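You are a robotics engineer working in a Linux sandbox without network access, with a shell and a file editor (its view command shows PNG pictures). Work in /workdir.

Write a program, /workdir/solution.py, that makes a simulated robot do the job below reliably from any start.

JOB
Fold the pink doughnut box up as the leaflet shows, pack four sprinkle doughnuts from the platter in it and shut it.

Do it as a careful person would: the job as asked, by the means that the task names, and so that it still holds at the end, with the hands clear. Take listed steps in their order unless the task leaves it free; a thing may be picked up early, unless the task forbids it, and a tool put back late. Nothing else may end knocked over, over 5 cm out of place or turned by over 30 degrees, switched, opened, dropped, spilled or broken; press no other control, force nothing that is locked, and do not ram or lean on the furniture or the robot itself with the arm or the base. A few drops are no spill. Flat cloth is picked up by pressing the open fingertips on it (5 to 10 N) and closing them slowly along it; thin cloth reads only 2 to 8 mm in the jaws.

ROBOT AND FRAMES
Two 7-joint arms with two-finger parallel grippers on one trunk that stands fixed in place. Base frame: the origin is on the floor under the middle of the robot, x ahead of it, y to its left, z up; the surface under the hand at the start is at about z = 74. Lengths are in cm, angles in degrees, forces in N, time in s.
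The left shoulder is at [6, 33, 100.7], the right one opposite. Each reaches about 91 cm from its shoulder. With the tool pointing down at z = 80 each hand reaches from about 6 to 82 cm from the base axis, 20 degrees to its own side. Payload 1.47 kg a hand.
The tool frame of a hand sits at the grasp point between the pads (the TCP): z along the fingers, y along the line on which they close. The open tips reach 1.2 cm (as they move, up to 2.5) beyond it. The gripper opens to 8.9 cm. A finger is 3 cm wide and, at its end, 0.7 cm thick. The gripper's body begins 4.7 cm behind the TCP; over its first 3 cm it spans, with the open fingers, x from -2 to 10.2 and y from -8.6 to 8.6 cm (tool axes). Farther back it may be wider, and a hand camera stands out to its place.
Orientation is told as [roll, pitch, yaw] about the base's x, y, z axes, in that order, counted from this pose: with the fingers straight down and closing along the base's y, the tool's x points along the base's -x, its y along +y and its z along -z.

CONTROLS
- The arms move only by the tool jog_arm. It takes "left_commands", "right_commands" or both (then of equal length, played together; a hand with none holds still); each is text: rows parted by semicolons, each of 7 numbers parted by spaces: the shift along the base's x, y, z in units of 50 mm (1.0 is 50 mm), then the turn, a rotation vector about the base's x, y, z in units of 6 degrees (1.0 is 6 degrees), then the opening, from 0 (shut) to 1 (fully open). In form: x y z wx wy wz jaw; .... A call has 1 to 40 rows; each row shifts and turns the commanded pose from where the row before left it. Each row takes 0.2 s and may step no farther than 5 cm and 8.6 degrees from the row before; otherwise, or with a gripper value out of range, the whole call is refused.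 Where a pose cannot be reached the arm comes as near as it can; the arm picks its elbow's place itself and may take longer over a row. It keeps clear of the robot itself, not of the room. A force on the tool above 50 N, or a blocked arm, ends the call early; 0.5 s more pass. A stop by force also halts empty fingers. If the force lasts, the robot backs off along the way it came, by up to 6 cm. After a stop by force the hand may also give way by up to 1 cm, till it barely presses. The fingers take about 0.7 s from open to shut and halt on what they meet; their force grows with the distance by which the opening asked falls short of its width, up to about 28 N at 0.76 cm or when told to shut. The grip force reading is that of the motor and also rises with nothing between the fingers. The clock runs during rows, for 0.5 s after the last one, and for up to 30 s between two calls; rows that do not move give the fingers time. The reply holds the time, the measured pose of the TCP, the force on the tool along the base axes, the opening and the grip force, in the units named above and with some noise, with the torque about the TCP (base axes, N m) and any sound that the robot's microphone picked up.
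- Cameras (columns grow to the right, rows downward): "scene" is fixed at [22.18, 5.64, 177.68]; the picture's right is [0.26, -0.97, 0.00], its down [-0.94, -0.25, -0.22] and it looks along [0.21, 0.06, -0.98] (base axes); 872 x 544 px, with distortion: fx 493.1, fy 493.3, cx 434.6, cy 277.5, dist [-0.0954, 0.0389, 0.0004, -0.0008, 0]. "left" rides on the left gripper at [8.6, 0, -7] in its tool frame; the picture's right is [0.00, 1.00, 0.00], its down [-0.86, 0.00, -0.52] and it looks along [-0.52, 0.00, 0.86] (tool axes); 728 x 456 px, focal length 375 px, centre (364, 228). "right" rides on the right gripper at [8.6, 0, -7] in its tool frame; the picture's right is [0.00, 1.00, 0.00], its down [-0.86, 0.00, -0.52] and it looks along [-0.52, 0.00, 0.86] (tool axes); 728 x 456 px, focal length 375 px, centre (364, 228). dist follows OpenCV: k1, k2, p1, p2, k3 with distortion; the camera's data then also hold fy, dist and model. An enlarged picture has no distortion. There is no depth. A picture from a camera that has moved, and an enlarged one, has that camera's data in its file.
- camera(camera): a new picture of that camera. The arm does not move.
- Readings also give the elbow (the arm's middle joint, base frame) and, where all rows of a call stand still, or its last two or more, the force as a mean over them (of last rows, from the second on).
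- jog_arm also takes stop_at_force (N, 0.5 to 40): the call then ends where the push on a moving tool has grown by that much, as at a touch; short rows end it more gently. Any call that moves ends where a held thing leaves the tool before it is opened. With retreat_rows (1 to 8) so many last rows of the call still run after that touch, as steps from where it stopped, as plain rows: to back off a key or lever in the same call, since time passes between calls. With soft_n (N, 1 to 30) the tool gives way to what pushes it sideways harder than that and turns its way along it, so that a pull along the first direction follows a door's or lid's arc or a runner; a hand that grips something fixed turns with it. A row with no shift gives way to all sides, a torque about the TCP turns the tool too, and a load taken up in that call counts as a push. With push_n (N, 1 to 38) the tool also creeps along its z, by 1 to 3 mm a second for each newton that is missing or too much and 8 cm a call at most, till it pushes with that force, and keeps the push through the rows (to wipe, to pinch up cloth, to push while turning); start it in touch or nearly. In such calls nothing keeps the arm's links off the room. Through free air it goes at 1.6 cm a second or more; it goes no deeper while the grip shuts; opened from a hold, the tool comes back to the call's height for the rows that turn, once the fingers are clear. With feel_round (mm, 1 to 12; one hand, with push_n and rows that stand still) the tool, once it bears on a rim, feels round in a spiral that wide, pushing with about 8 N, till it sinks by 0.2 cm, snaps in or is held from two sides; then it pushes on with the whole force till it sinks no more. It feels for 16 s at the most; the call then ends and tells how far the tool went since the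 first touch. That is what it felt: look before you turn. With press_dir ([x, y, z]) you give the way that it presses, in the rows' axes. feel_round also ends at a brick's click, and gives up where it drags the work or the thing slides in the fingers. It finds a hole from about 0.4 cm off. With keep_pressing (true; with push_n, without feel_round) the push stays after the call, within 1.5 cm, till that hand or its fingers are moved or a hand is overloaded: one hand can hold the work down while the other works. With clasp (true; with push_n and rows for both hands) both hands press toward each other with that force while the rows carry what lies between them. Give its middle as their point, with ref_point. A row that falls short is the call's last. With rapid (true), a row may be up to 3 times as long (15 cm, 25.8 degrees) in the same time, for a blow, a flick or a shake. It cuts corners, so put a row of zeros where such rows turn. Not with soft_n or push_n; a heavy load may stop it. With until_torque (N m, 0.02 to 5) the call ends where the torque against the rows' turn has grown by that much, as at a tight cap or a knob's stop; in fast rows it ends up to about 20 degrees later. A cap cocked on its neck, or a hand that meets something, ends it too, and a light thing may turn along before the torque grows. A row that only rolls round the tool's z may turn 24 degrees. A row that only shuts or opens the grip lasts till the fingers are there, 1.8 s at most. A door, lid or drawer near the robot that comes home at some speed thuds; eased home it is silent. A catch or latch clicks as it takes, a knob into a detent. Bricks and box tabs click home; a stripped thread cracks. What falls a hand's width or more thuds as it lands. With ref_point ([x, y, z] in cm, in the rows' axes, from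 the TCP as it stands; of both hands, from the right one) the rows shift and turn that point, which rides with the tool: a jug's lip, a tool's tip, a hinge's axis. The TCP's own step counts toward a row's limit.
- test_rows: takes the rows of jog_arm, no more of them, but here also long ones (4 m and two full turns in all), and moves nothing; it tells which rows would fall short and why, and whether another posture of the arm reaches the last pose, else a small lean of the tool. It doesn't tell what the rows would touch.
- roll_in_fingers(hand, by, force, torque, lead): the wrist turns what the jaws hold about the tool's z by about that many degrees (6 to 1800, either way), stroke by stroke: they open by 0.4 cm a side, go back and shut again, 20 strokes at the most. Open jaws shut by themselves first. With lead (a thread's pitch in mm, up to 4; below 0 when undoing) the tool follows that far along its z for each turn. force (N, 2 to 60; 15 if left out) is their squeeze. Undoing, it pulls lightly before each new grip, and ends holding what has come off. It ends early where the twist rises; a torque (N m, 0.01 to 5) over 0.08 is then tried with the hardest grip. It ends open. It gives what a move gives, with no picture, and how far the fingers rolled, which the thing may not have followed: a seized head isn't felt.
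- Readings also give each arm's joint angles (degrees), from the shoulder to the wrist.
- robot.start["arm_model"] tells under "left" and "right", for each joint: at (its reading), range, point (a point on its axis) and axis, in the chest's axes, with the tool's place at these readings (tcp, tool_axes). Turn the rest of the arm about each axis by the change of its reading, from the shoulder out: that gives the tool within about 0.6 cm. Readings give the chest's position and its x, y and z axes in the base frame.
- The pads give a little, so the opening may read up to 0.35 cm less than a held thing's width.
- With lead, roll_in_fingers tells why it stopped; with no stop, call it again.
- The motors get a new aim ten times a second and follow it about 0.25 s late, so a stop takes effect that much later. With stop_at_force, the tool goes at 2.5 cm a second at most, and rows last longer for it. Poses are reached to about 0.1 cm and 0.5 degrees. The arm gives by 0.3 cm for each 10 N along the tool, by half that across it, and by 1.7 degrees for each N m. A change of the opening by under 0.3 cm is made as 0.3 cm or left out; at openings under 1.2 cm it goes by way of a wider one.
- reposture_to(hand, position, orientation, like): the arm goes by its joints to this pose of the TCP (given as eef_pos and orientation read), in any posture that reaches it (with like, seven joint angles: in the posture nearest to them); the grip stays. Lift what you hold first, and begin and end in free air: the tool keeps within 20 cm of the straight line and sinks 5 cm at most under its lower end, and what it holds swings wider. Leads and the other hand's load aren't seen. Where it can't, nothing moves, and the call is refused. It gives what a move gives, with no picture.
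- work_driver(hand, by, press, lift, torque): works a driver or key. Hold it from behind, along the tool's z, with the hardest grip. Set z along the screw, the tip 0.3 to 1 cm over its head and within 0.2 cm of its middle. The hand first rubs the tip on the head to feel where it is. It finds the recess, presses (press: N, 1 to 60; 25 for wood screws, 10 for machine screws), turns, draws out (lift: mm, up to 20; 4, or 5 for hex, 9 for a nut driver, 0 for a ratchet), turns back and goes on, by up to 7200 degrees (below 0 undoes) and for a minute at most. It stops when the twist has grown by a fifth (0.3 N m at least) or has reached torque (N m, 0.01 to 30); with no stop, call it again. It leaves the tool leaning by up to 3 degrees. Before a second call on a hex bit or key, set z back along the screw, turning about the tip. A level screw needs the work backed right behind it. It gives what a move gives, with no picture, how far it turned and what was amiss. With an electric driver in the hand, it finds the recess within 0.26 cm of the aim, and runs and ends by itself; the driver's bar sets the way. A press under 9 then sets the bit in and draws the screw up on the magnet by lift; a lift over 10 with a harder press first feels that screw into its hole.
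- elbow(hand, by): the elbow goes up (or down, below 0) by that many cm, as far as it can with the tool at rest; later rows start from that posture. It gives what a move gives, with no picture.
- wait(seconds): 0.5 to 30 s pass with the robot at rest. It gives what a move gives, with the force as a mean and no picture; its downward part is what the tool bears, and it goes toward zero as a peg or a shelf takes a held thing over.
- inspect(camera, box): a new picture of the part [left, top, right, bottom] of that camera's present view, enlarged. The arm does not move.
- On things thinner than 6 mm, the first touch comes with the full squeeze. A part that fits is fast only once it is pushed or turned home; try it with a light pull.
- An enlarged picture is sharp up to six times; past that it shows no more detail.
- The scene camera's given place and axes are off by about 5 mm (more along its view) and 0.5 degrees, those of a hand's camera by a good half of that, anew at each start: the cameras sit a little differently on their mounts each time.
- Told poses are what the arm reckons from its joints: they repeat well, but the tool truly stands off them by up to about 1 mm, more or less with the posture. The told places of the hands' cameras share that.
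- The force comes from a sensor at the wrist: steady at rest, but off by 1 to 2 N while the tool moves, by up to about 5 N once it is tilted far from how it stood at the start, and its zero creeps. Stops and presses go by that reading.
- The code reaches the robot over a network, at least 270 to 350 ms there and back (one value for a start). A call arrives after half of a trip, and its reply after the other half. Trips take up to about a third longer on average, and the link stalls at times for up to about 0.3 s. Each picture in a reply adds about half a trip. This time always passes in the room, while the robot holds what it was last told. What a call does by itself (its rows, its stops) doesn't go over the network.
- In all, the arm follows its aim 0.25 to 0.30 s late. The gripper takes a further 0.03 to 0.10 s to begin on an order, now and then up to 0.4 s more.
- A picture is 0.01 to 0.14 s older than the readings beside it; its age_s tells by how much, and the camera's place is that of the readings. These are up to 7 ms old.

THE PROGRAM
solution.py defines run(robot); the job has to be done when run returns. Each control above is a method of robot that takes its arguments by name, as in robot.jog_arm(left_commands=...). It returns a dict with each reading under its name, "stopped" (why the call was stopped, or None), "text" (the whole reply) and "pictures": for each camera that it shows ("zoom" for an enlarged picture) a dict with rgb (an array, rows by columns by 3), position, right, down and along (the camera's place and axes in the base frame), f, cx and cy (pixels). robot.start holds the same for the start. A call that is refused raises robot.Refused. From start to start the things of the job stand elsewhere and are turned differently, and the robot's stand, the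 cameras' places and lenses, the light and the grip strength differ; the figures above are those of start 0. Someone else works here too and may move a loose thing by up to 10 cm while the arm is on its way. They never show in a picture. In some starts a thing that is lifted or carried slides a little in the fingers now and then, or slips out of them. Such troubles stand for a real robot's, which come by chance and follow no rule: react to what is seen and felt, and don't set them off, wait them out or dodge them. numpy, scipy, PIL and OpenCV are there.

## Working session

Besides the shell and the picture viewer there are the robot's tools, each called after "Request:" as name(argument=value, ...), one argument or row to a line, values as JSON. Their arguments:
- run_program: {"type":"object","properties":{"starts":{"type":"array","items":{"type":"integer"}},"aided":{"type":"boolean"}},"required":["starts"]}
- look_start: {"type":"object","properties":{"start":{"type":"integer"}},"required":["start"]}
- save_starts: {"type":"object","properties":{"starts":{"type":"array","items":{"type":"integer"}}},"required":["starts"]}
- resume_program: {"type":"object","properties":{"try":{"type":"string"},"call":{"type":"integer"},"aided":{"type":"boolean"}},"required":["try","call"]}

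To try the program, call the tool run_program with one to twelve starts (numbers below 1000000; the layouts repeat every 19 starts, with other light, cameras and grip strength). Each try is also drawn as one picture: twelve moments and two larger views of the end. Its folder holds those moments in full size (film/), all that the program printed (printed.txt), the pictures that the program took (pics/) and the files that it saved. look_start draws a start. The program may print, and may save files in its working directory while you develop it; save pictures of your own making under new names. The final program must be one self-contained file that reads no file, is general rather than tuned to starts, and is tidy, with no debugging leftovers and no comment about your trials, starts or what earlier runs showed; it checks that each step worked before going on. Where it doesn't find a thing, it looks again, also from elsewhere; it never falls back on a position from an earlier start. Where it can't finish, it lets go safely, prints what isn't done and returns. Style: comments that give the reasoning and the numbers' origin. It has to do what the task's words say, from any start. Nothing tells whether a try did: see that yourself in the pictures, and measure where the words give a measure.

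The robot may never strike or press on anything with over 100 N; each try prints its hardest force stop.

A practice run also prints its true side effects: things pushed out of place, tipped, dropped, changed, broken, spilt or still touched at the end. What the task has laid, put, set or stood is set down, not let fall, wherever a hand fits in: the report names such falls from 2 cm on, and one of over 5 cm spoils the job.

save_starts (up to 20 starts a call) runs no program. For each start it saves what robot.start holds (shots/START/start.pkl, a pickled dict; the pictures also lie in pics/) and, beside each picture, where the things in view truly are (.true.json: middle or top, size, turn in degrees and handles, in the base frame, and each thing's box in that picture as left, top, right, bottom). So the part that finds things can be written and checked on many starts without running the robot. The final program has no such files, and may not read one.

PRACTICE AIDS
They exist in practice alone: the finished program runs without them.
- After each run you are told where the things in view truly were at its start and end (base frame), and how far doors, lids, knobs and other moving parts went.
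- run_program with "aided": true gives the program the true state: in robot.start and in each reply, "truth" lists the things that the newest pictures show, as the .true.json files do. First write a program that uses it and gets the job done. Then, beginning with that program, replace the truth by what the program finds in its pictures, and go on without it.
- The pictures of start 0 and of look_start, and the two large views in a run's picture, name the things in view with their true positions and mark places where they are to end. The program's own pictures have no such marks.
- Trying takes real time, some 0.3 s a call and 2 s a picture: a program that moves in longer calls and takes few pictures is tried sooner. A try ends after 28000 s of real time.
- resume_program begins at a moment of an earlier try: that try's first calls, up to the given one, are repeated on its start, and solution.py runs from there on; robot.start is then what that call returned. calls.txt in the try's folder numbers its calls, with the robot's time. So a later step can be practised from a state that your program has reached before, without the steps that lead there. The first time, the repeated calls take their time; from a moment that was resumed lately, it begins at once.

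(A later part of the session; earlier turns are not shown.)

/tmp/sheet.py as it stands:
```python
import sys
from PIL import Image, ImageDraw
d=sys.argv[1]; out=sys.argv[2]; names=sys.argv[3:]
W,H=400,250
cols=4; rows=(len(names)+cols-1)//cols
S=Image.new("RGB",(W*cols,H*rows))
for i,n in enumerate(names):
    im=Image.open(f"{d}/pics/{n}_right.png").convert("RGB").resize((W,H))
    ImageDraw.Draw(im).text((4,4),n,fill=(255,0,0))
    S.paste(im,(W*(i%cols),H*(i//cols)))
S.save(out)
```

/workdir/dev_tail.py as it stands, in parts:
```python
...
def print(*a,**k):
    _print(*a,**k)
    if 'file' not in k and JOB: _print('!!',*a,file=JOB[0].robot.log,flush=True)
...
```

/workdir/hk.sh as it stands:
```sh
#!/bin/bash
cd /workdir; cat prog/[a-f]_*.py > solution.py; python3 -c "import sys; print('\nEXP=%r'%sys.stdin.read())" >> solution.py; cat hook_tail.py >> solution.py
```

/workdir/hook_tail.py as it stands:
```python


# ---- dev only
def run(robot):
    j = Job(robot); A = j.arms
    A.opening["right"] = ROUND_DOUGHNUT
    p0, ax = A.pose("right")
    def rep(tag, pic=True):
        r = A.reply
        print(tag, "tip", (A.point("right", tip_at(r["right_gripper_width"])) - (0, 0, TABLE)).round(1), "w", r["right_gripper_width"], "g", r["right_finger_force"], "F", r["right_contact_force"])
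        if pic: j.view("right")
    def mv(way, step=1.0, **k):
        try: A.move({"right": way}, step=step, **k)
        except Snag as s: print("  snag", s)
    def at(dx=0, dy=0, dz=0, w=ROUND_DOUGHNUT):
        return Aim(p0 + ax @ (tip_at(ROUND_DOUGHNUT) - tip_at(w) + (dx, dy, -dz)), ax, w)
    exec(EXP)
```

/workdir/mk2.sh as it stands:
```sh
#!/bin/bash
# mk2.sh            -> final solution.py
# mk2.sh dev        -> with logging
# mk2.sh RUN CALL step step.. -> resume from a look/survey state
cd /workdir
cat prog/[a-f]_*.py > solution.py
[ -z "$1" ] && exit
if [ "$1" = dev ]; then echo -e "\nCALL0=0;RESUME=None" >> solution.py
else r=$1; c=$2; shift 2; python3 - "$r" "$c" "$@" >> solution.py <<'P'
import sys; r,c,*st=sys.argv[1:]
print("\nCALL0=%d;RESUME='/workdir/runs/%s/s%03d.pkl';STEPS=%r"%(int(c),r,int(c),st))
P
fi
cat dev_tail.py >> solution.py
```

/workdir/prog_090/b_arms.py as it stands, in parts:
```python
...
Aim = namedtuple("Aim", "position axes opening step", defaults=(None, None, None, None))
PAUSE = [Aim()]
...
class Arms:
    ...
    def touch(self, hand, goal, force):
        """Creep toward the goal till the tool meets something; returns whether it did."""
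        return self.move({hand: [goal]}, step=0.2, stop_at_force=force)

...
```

Request:
resume_program(
  try="089_start114",
  call=355,
)

```text
start 114: the program ran to its end; ended at 923 s after 16 calls; force stops 0; side effects: none; picture: runs/091_start114/film.png
truly, at the start (base frame, cm): pink doughnut box middle [50.6, 16.0, 74.1], turned 2.0 degrees; sprinkle doughnut middle [38.3, -13.2, 75.7], turned -12.0 degrees; pink doughnut box inside top [50.6, 16.2, 74.3], turned 2.0 degrees; sprinkle doughnut middle [49.2, -12.8, 75.7], turned 138.0 degrees; sprinkle doughnut middle [43.4, -7.5, 75.7], turned -152.0 degrees; sprinkle doughnut middle [43.9, -18.5, 75.7], turned -82.0 degrees; platter middle [43.7, -13.0, 74.9], turned 138.0 degrees; pink doughnut box left side middle [40.4, 15.6, 74.1], turned to -0.0 degrees (shut 90.0, open 0.0); pink doughnut box left back ear middle [40.0, 26.3, 74.1], turned to 0.0 degrees (shut 90.0, open 0.0); pink doughnut box back wall middle [50.2, 26.7, 74.1], turned to -0.0 degrees (shut 90.0, open 0.0); pink doughnut box left front ear middle [40.9, 4.8, 74.1], turned to -0.0 degrees (shut 90.0, open 0.0); pink doughnut box front wall middle [51.1, 5.3, 74.1], turned to -0.0 degrees (shut 90.0, open 0.0); pink doughnut box wall top middle [51.2, 2.4, 74.1], turned to -0.0 degrees (shut 90.0, open 0.0); pink doughnut box right side middle [60.8, 16.4, 74.1], turned to -0.0 degrees (shut 90.0, open 0.0); pink doughnut box left lid wing middle [40.6, 36.9, 74.1], turned to 0.0 degrees (shut 90.0, open 0.0); pink doughnut box inner wall middle [51.3, -0.5, 74.1], turned to 0.0 degrees (shut 90.0, open 0.0)
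truly, at the end (base frame, cm): pink doughnut box middle [46.1, 16.2, 74.1], turned 1.0 degrees; sprinkle doughnut middle [49.6, 20.1, 75.5]; pink doughnut box inside top [46.1, 16.4, 74.3], turned 1.0 degrees; sprinkle doughnut middle [48.8, -13.2, 75.8]; sprinkle doughnut middle [43.9, -18.5, 75.7], turned -82.0 degrees; sprinkle doughnut middle [38.3, -13.2, 75.7], turned -12.0 degrees; pink doughnut box lid flap middle [45.7, 40.8, 87.7], turned to 66.4 degrees (shut 90.0, open 0.0); platter middle [43.7, -13.0, 74.9], turned 138.0 degrees; pink doughnut box right lid wing middle [53.0, 34.2, 83.2], turned to 91.5 degrees (shut 90.0, open 0.0); pink doughnut box left lid wing middle [38.7, 33.9, 83.2], turned to 91.9 degrees (shut 90.0, open 0.0); pink doughnut box lid middle [45.8, 34.9, 81.4], turned to -0.0 degrees (shut 90.0, open 0.0); pink doughnut box wall top middle [46.2, 8.4, 79.3], turned to 88.4 degrees (shut 90.0, open 0.0); pink doughnut box front wall middle [46.2, 8.0, 76.7], turned to 89.4 degrees (shut 90.0, open 0.0); pink doughnut box right front ear middle [51.0, 8.4, 76.7], turned to 89.6 degrees (shut 90.0, open 0.0); pink doughnut box inner wall middle [46.2, 8.7, 76.7], turned to 90.8 degrees (shut 90.0, open 0.0); pink doughnut box left front ear middle [41.5, 8.3, 76.7], turned to 89.6 degrees (shut 90.0, open 0.0)
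truly, parts that move: pink doughnut box left side turns from 90 (shut) to 0 (open) degrees: -0 at the start, -0 to 161.4 on the way, 90 at the end; pink doughnut box left back ear turns from 90 (shut) to 0 (open) degrees: 0 at the start, -78.9 to 87.3 on the way, 87.3 at the end; pink doughnut box back wall turns from 90 (shut) to 0 (open) degrees: -0 at the start, -0.1 to 34.4 on the way, 34.4 at the end; pink doughnut box left front ear turns from 90 (shut) to 0 (open) degrees: -0 at the start, -78.9 to 90.4 on the way, 89.6 at the end; pink doughnut box front wall turns from 90 (shut) to 0 (open) degrees: -0 at the start, -1.2 to 90.5 on the way, 89.4 at the end; pink doughnut box wall top turns from 90 (shut) to 0 (open) degrees: -0 at the start, -0 to 98 on the way, 88.4 at the end; pink doughnut box right side turns from 90 (shut) to 0 (open) degrees: -0 at the start, -0 to 161.7 on the way, 90 at the end; pink doughnut box left lid wing turns from 90 (shut) to 0 (open) degrees: 0 at the start, 0 to 172 on the way, 91.9 at the end
start tip [ 49.4 -13.3   1.8] w 5.79 g 0.5 F [0.2, -0.5, 1.8]
closed tip [ 49.4 -13.3   1.8] w 3.97 g 0.8 F [-0.7, -0.5, 1.4]
open tip [ 49.4 -13.3   1.8] w 5.84 g 0.3 F [-0.4, -0.1, 1.4]
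up3 tip [ 49.5 -13.3   4.7] w 5.84 g 0.1 F [-0.2, -0.4, 0.8]
up6 tip [ 49.5 -13.3   7.8] w 5.84 g 0.0 F [-0.2, -0.2, 1.1]
up13 tip [ 49.5 -13.3  14.8] w 5.84 g 0.1 F [-0.2, -0.3, 0.8]
wide tip [ 49.4 -13.3   4.7] w 8.83 g 0.1 F [-0.3, -0.1, 0.8]
up13 tip [ 49.6 -13.3  14.8] w 5.84 g 0.1 F [-0.5, -0.3, 0.9]
```

```bash
cd /workdir; cat > sh.sh <<'E'
#!/bin/bash
d=$(ls -d /workdir/runs/$1_*); python3 /tmp/sheet.py $d /tmp/s.png $(ls $d/pics/*_right.png | xargs -n1 basename | cut -c1-3 | tail -${2:-8})
E
chmod +x sh.sh; ./sh.sh 091
```

```text
(no output)
```

View /tmp/s.png

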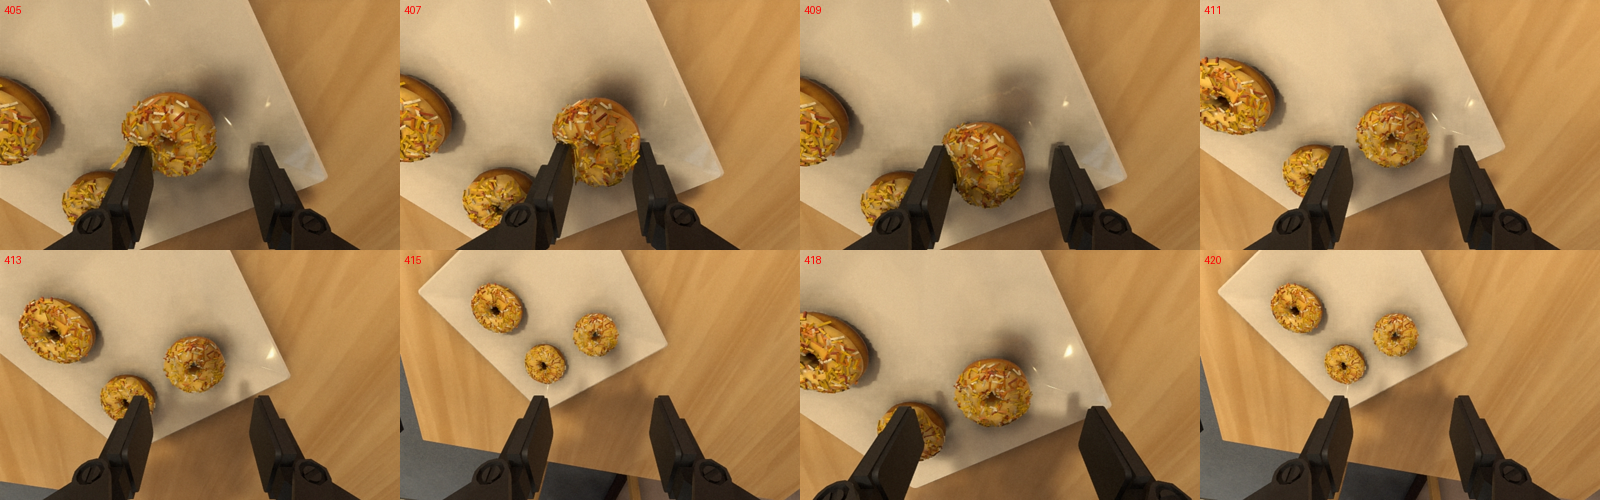

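```bash
cd /workdir; ./hk.sh <<'E'
mv([at(dz=3)]+PAUSE*2,0.7); rep("up3")
mv([at(dz=9)]+PAUSE*2,3); rep("up9")
mv([at(dz=16)]+PAUSE*2,3); rep("up16")
for k in range(2):
    mv([at(dz=3)]+PAUSE*2,3)
    print("touch",A.touch("right",at(dz=-0.4),2)); rep("down",False)
    mv([Aim(opening=w) for w in (5.2,4.6,3.9)]+PAUSE*3); rep("closed",k==0)
    mv([Aim(opening=5.8)]+PAUSE*4+[at(dz=3)._replace(step=0.7)]+PAUSE*2); rep("up3")
    mv([at(dz=16)]+PAUSE*2,3); rep("up16")
E
```

```text
(no output)
```

Request:
resume_program(
  try="089_start114",
  call=355,
)

```text
start 114: the program ran to its end; ended at 942 s after 21 calls; force stops 0; side effects: takeaway doughnut was dropped, not set down; sprinkle doughnut was let fall 8 cm into its place; picture: runs/092_start114/film.png
truly, at the start (base frame, cm): pink doughnut box middle [50.6, 16.0, 74.1], turned 2.0 degrees; sprinkle doughnut middle [38.3, -13.2, 75.7], turned -12.0 degrees; pink doughnut box inside top [50.6, 16.2, 74.3], turned 2.0 degrees; sprinkle doughnut middle [49.2, -12.8, 75.7], turned 138.0 degrees; sprinkle doughnut middle [43.4, -7.5, 75.7], turned -152.0 degrees; sprinkle doughnut middle [43.9, -18.5, 75.7], turned -82.0 degrees; platter middle [43.7, -13.0, 74.9], turned 138.0 degrees; pink doughnut box left side middle [40.4, 15.6, 74.1], turned to -0.0 degrees (shut 90.0, open 0.0); pink doughnut box left back ear middle [40.0, 26.3, 74.1], turned to 0.0 degrees (shut 90.0, open 0.0); pink doughnut box back wall middle [50.2, 26.7, 74.1], turned to -0.0 degrees (shut 90.0, open 0.0); pink doughnut box left front ear middle [40.9, 4.8, 74.1], turned to -0.0 degrees (shut 90.0, open 0.0); pink doughnut box front wall middle [51.1, 5.3, 74.1], turned to -0.0 degrees (shut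 90.0, open 0.0); pink doughnut box wall top middle [51.2, 2.4, 74.1], turned to -0.0 degrees (shut 90.0, open 0.0); pink doughnut box right side middle [60.8, 16.4, 74.1], turned to -0.0 degrees (shut 90.0, open 0.0); pink doughnut box left lid wing middle [40.6, 36.9, 74.1], turned to 0.0 degrees (shut 90.0, open 0.0); pink doughnut box inner wall middle [51.3, -0.5, 74.1], turned to 0.0 degrees (shut 90.0, open 0.0)
truly, at the end (base frame, cm): pink doughnut box middle [46.1, 16.2, 74.1], turned 1.0 degrees; sprinkle doughnut middle [49.6, 20.1, 75.5]; pink doughnut box inside top [46.1, 16.4, 74.3], turned 1.0 degrees; sprinkle doughnut middle [50.1, -15.4, 76.1]; sprinkle doughnut middle [43.9, -18.5, 75.7], turned -82.0 degrees; sprinkle doughnut middle [38.3, -13.2, 75.7], turned -12.0 degrees; pink doughnut box lid flap middle [45.7, 40.8, 87.7], turned to 66.4 degrees (shut 90.0, open 0.0); pink doughnut box right lid wing middle [53.0, 34.2, 83.2], turned to 91.5 degrees (shut 90.0, open 0.0); pink doughnut box left lid wing middle [38.7, 33.9, 83.2], turned to 91.9 degrees (shut 90.0, open 0.0); pink doughnut box lid middle [45.8, 34.9, 81.4], turned to -0.0 degrees (shut 90.0, open 0.0); platter middle [43.7, -13.0, 74.9], turned 138.0 degrees; pink doughnut box wall top middle [46.2, 8.4, 79.3], turned to 88.4 degrees (shut 90.0, open 0.0); pink doughnut box back wall middle [46.0, 26.5, 75.6], turned to 34.4 degrees (shut 90.0, open 0.0); pink doughnut box front wall middle [46.2, 8.0, 76.7], turned to 89.4 degrees (shut 90.0, open 0.0); pink doughnut box inner wall middle [46.2, 8.7, 76.7], turned to 90.8 degrees (shut 90.0, open 0.0); pink doughnut box right back ear middle [50.8, 24.2, 76.7], turned to 87.2 degrees (shut 90.0, open 0.0)
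truly, parts that move: pink doughnut box left side turns from 90 (shut) to 0 (open) degrees: -0 at the start, -0 to -0 on the way, -0 at the end; pink doughnut box left back ear turns from 90 (shut) to 0 (open) degrees: 0 at the start, 0 to 0 on the way, 0 at the end; pink doughnut box back wall turns from 90 (shut) to 0 (open) degrees: -0 at the start, -0 to 34.4 on the way, 34.4 at the end; pink doughnut box left front ear turns from 90 (shut) to 0 (open) degrees: -0 at the start, -0 to -0 on the way, -0 at the end; pink doughnut box front wall turns from 90 (shut) to 0 (open) degrees: -0 at the start, -0 to 89.4 on the way, 89.4 at the end; pink doughnut box wall top turns from 90 (shut) to 0 (open) degrees: -0 at the start, -0 to 88.4 on the way, 88.4 at the end; pink doughnut box right side turns from 90 (shut) to 0 (open) degrees: -0 at the start, -0 to -0 on the way, -0 at the end; pink doughnut box left lid wing turns from 90 (shut) to 0 (open) degrees: 0 at the start, 0 to 91.9 on the way, 91.9 at the end
up3 tip [ 49.4 -13.2   4.7] w 5.79 g 0.0 F [-0.4, -0.1, 0.7]
up9 tip [ 49.5 -13.3  10.8] w 5.79 g 0.2 F [-0.1, -0.3, 0.6]
up16 tip [ 49.6 -13.3  17.8] w 5.79 g 0.1 F [-0.1, 0.1, 1.1]
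touch False
down tip [ 49.4 -13.3   1.3] w 5.79 g 0.0 F [-0.3, -0.2, 1.0]
closed tip [ 49.5 -13.3   1. ] w 3.71 g 0.5 F [-0.2, 0.0, 1.2]
up3 tip [ 49.5 -13.3   4.8] w 5.84 g 0.1 F [-0.1, -0.1, 0.7]
up16 tip [ 49.7 -13.2  17.8] w 5.84 g 0.1 F [-0.2, -0.3, 1.2]
touch False
down tip [ 49.5 -13.3   1.4] w 5.84 g 0.0 F [-0.1, -0.3, 0.5]
closed tip [ 49.5 -13.3   1.1] w 3.97 g 0.2 F [-0.1, -0.2, 0.8]
up3 tip [ 49.5 -13.2   4.8] w 5.84 g 0.1 F [-0.2, 0.2, 1.2]
up16 tip [ 49.7 -13.2  17.8] w 5.84 g 0.2 F [0.0, -0.5, 1.2]
```

```bash
cd /workdir; ./sh.sh 092
```

```text
(no output)
```

View /tmp/s.png

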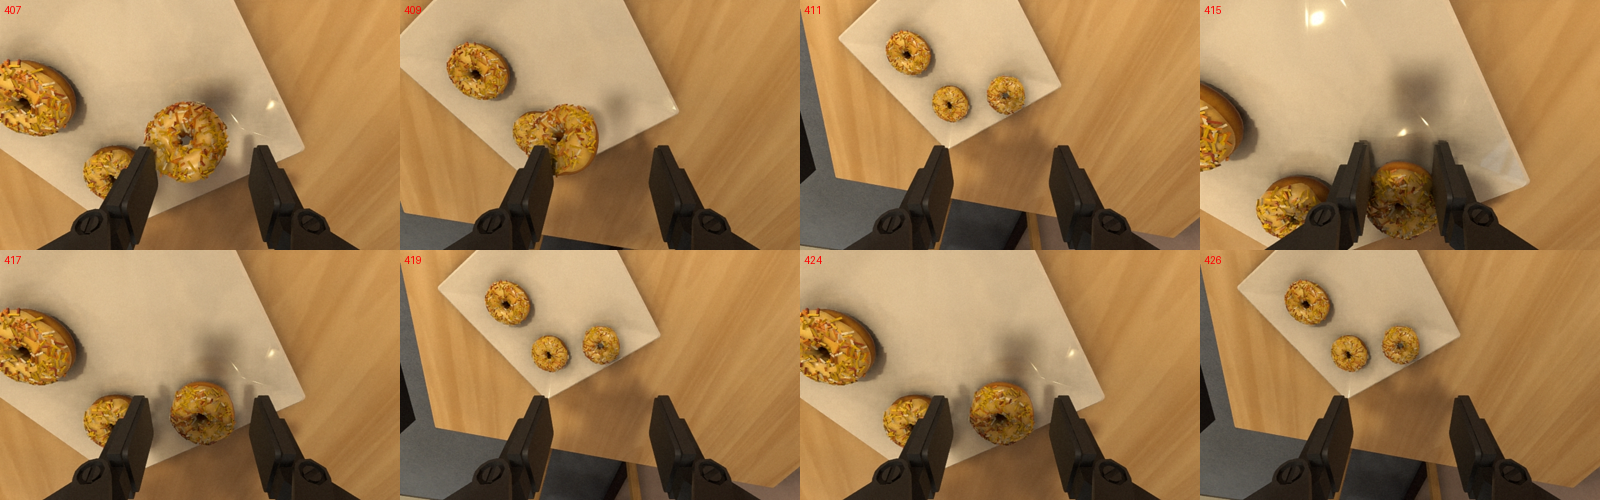

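```bash
cd /workdir; ./mk2.sh; md5sum solution.py runs/090_start126/solution.py; cmp solution.py runs/090_start137/solution.py && echo identical; python3 -c "import solution; print(solution.run)"; grep -n -i "open(\|pickle\|truth\|imwrite\|TODO\|debug\|start [0-9]\|trial" solution.py; cat runs/090_start*/printed.txt | sort | uniq -c; sed -n 1,22p solution.py; sed -n '/    def pick/,/    def carry/p' solution.py
```

```text
22384a95d1c6ef3cc456209d69330789  solution.py
22384a95d1c6ef3cc456209d69330789  runs/090_start126/solution.py
identical
<function run at 0x7f5a7a7c67a0>
     12 The box is folded, packed and shut.
"""Fold the pink doughnut box, pack four doughnuts into it and shut it.

The blank lies on the table and is first slid to a place that both arms reach.  One hand then
holds it down while the other bends each flap with its shut fingers, in the leaflet's order.
Card springs back, so flaps are bent far beyond where they are to stay.  Between the steps both
hand cameras look straight down, and a jointed model of the box is fitted to the edges of its pink
faces: that gives the box's place and every flap's angle, and so tells whether a step worked.

Lengths are in cm, angles in degrees, forces in N.  The box's own frame has its origin on the table
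under the middle of its floor, v toward the lid, u to the right of v (away from the robot), z up.
"""
from collections import namedtuple
from contextlib import suppress

import cv2
import numpy as np
from scipy.spatial.transform import Rotation

TABLE = 74.0
UP = np.array([0.0, 0.0, 1.0])
HANDS = ("left", "right")

    def pick(self, spot, others, liking):
        """Take the doughnut; returns the pose in which it was taken."""
        def over(height, opening):
            return Aim(np.r_[spot, TABLE + height] - axes @ tip_at(opening), axes, opening)
        for _ in range(4):                 # look once more from just above: it may have been moved
            neighbours = [other for other in others if np.linalg.norm(other - spot) > 3]
            axes = tool(grasp_yaw(spot, neighbours, self.carton, liking))
            self.arms.move({"right": [over(12, ROUND_DOUGHNUT), over(CARRY_HEIGHT, ROUND_DOUGHNUT)] + PAUSE * 2})
            view, aimed = self.view("right"), spot
            others = find_doughnuts([view])
            spot = next((other for other in others if np.linalg.norm(other - aimed) < DOUGHNUT_RADIUS), None)
            if spot is None:
                raise Snag("the doughnut is not where it was")
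            if np.linalg.norm(spot - aimed) < 1:
                break
        else:
            raise Snag("the doughnut does not stay in place")
        height = ground_under(view, spot) + GRIP_HEIGHT
        self.arms.move({"right": [over(CARRY_HEIGHT, ROUND_DOUGHNUT)]})
        self.arms.lower({"right": over(3.6, ROUND_DOUGHNUT)})
        if self.arms.touch("right", over(height, ROUND_DOUGHNUT), 2):
            height = self.arms.point("right", tip_at(ROUND_DOUGHNUT))[2] - TABLE + 0.3
        # The arm strays by a mm on its way down, and a finger that meets the dough alone can hook it.
        for seen in find_doughnuts([self.view("right")]):
            if np.linalg.norm(seen - spot) < 0.6:
                spot = spot + (seen - self.arms.point("right")[:2]) @ axes[:2, 1] * axes[:2, 1]
        icing = np.r_[spot + 0.4 * axes[:2, 0], TABLE + height + 1.4]      # on the camera's side, out of the shadow
        try:
            self.arms.move({"right": [over(height, ROUND_DOUGHNUT)] + PAUSE * 2
                            + [over(height, w) for w in (5.2, 4.6, ON_DOUGHNUT)] + PAUSE * 3})
            tipped = shows_sprinkles(view, icing) and not shows_sprinkles(self.view("right"), icing)
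            if tipped or self.arms.reply["right_gripper_width"] > ON_DOUGHNUT + 0.25:
                raise Snag("the doughnut does not lie flat between the fingers")
        except Snag:
            self.let_go()
            self.shake_off()
            raise
        return over(height, ON_DOUGHNUT)

    def carry(self, taken, slot, yaw):
```

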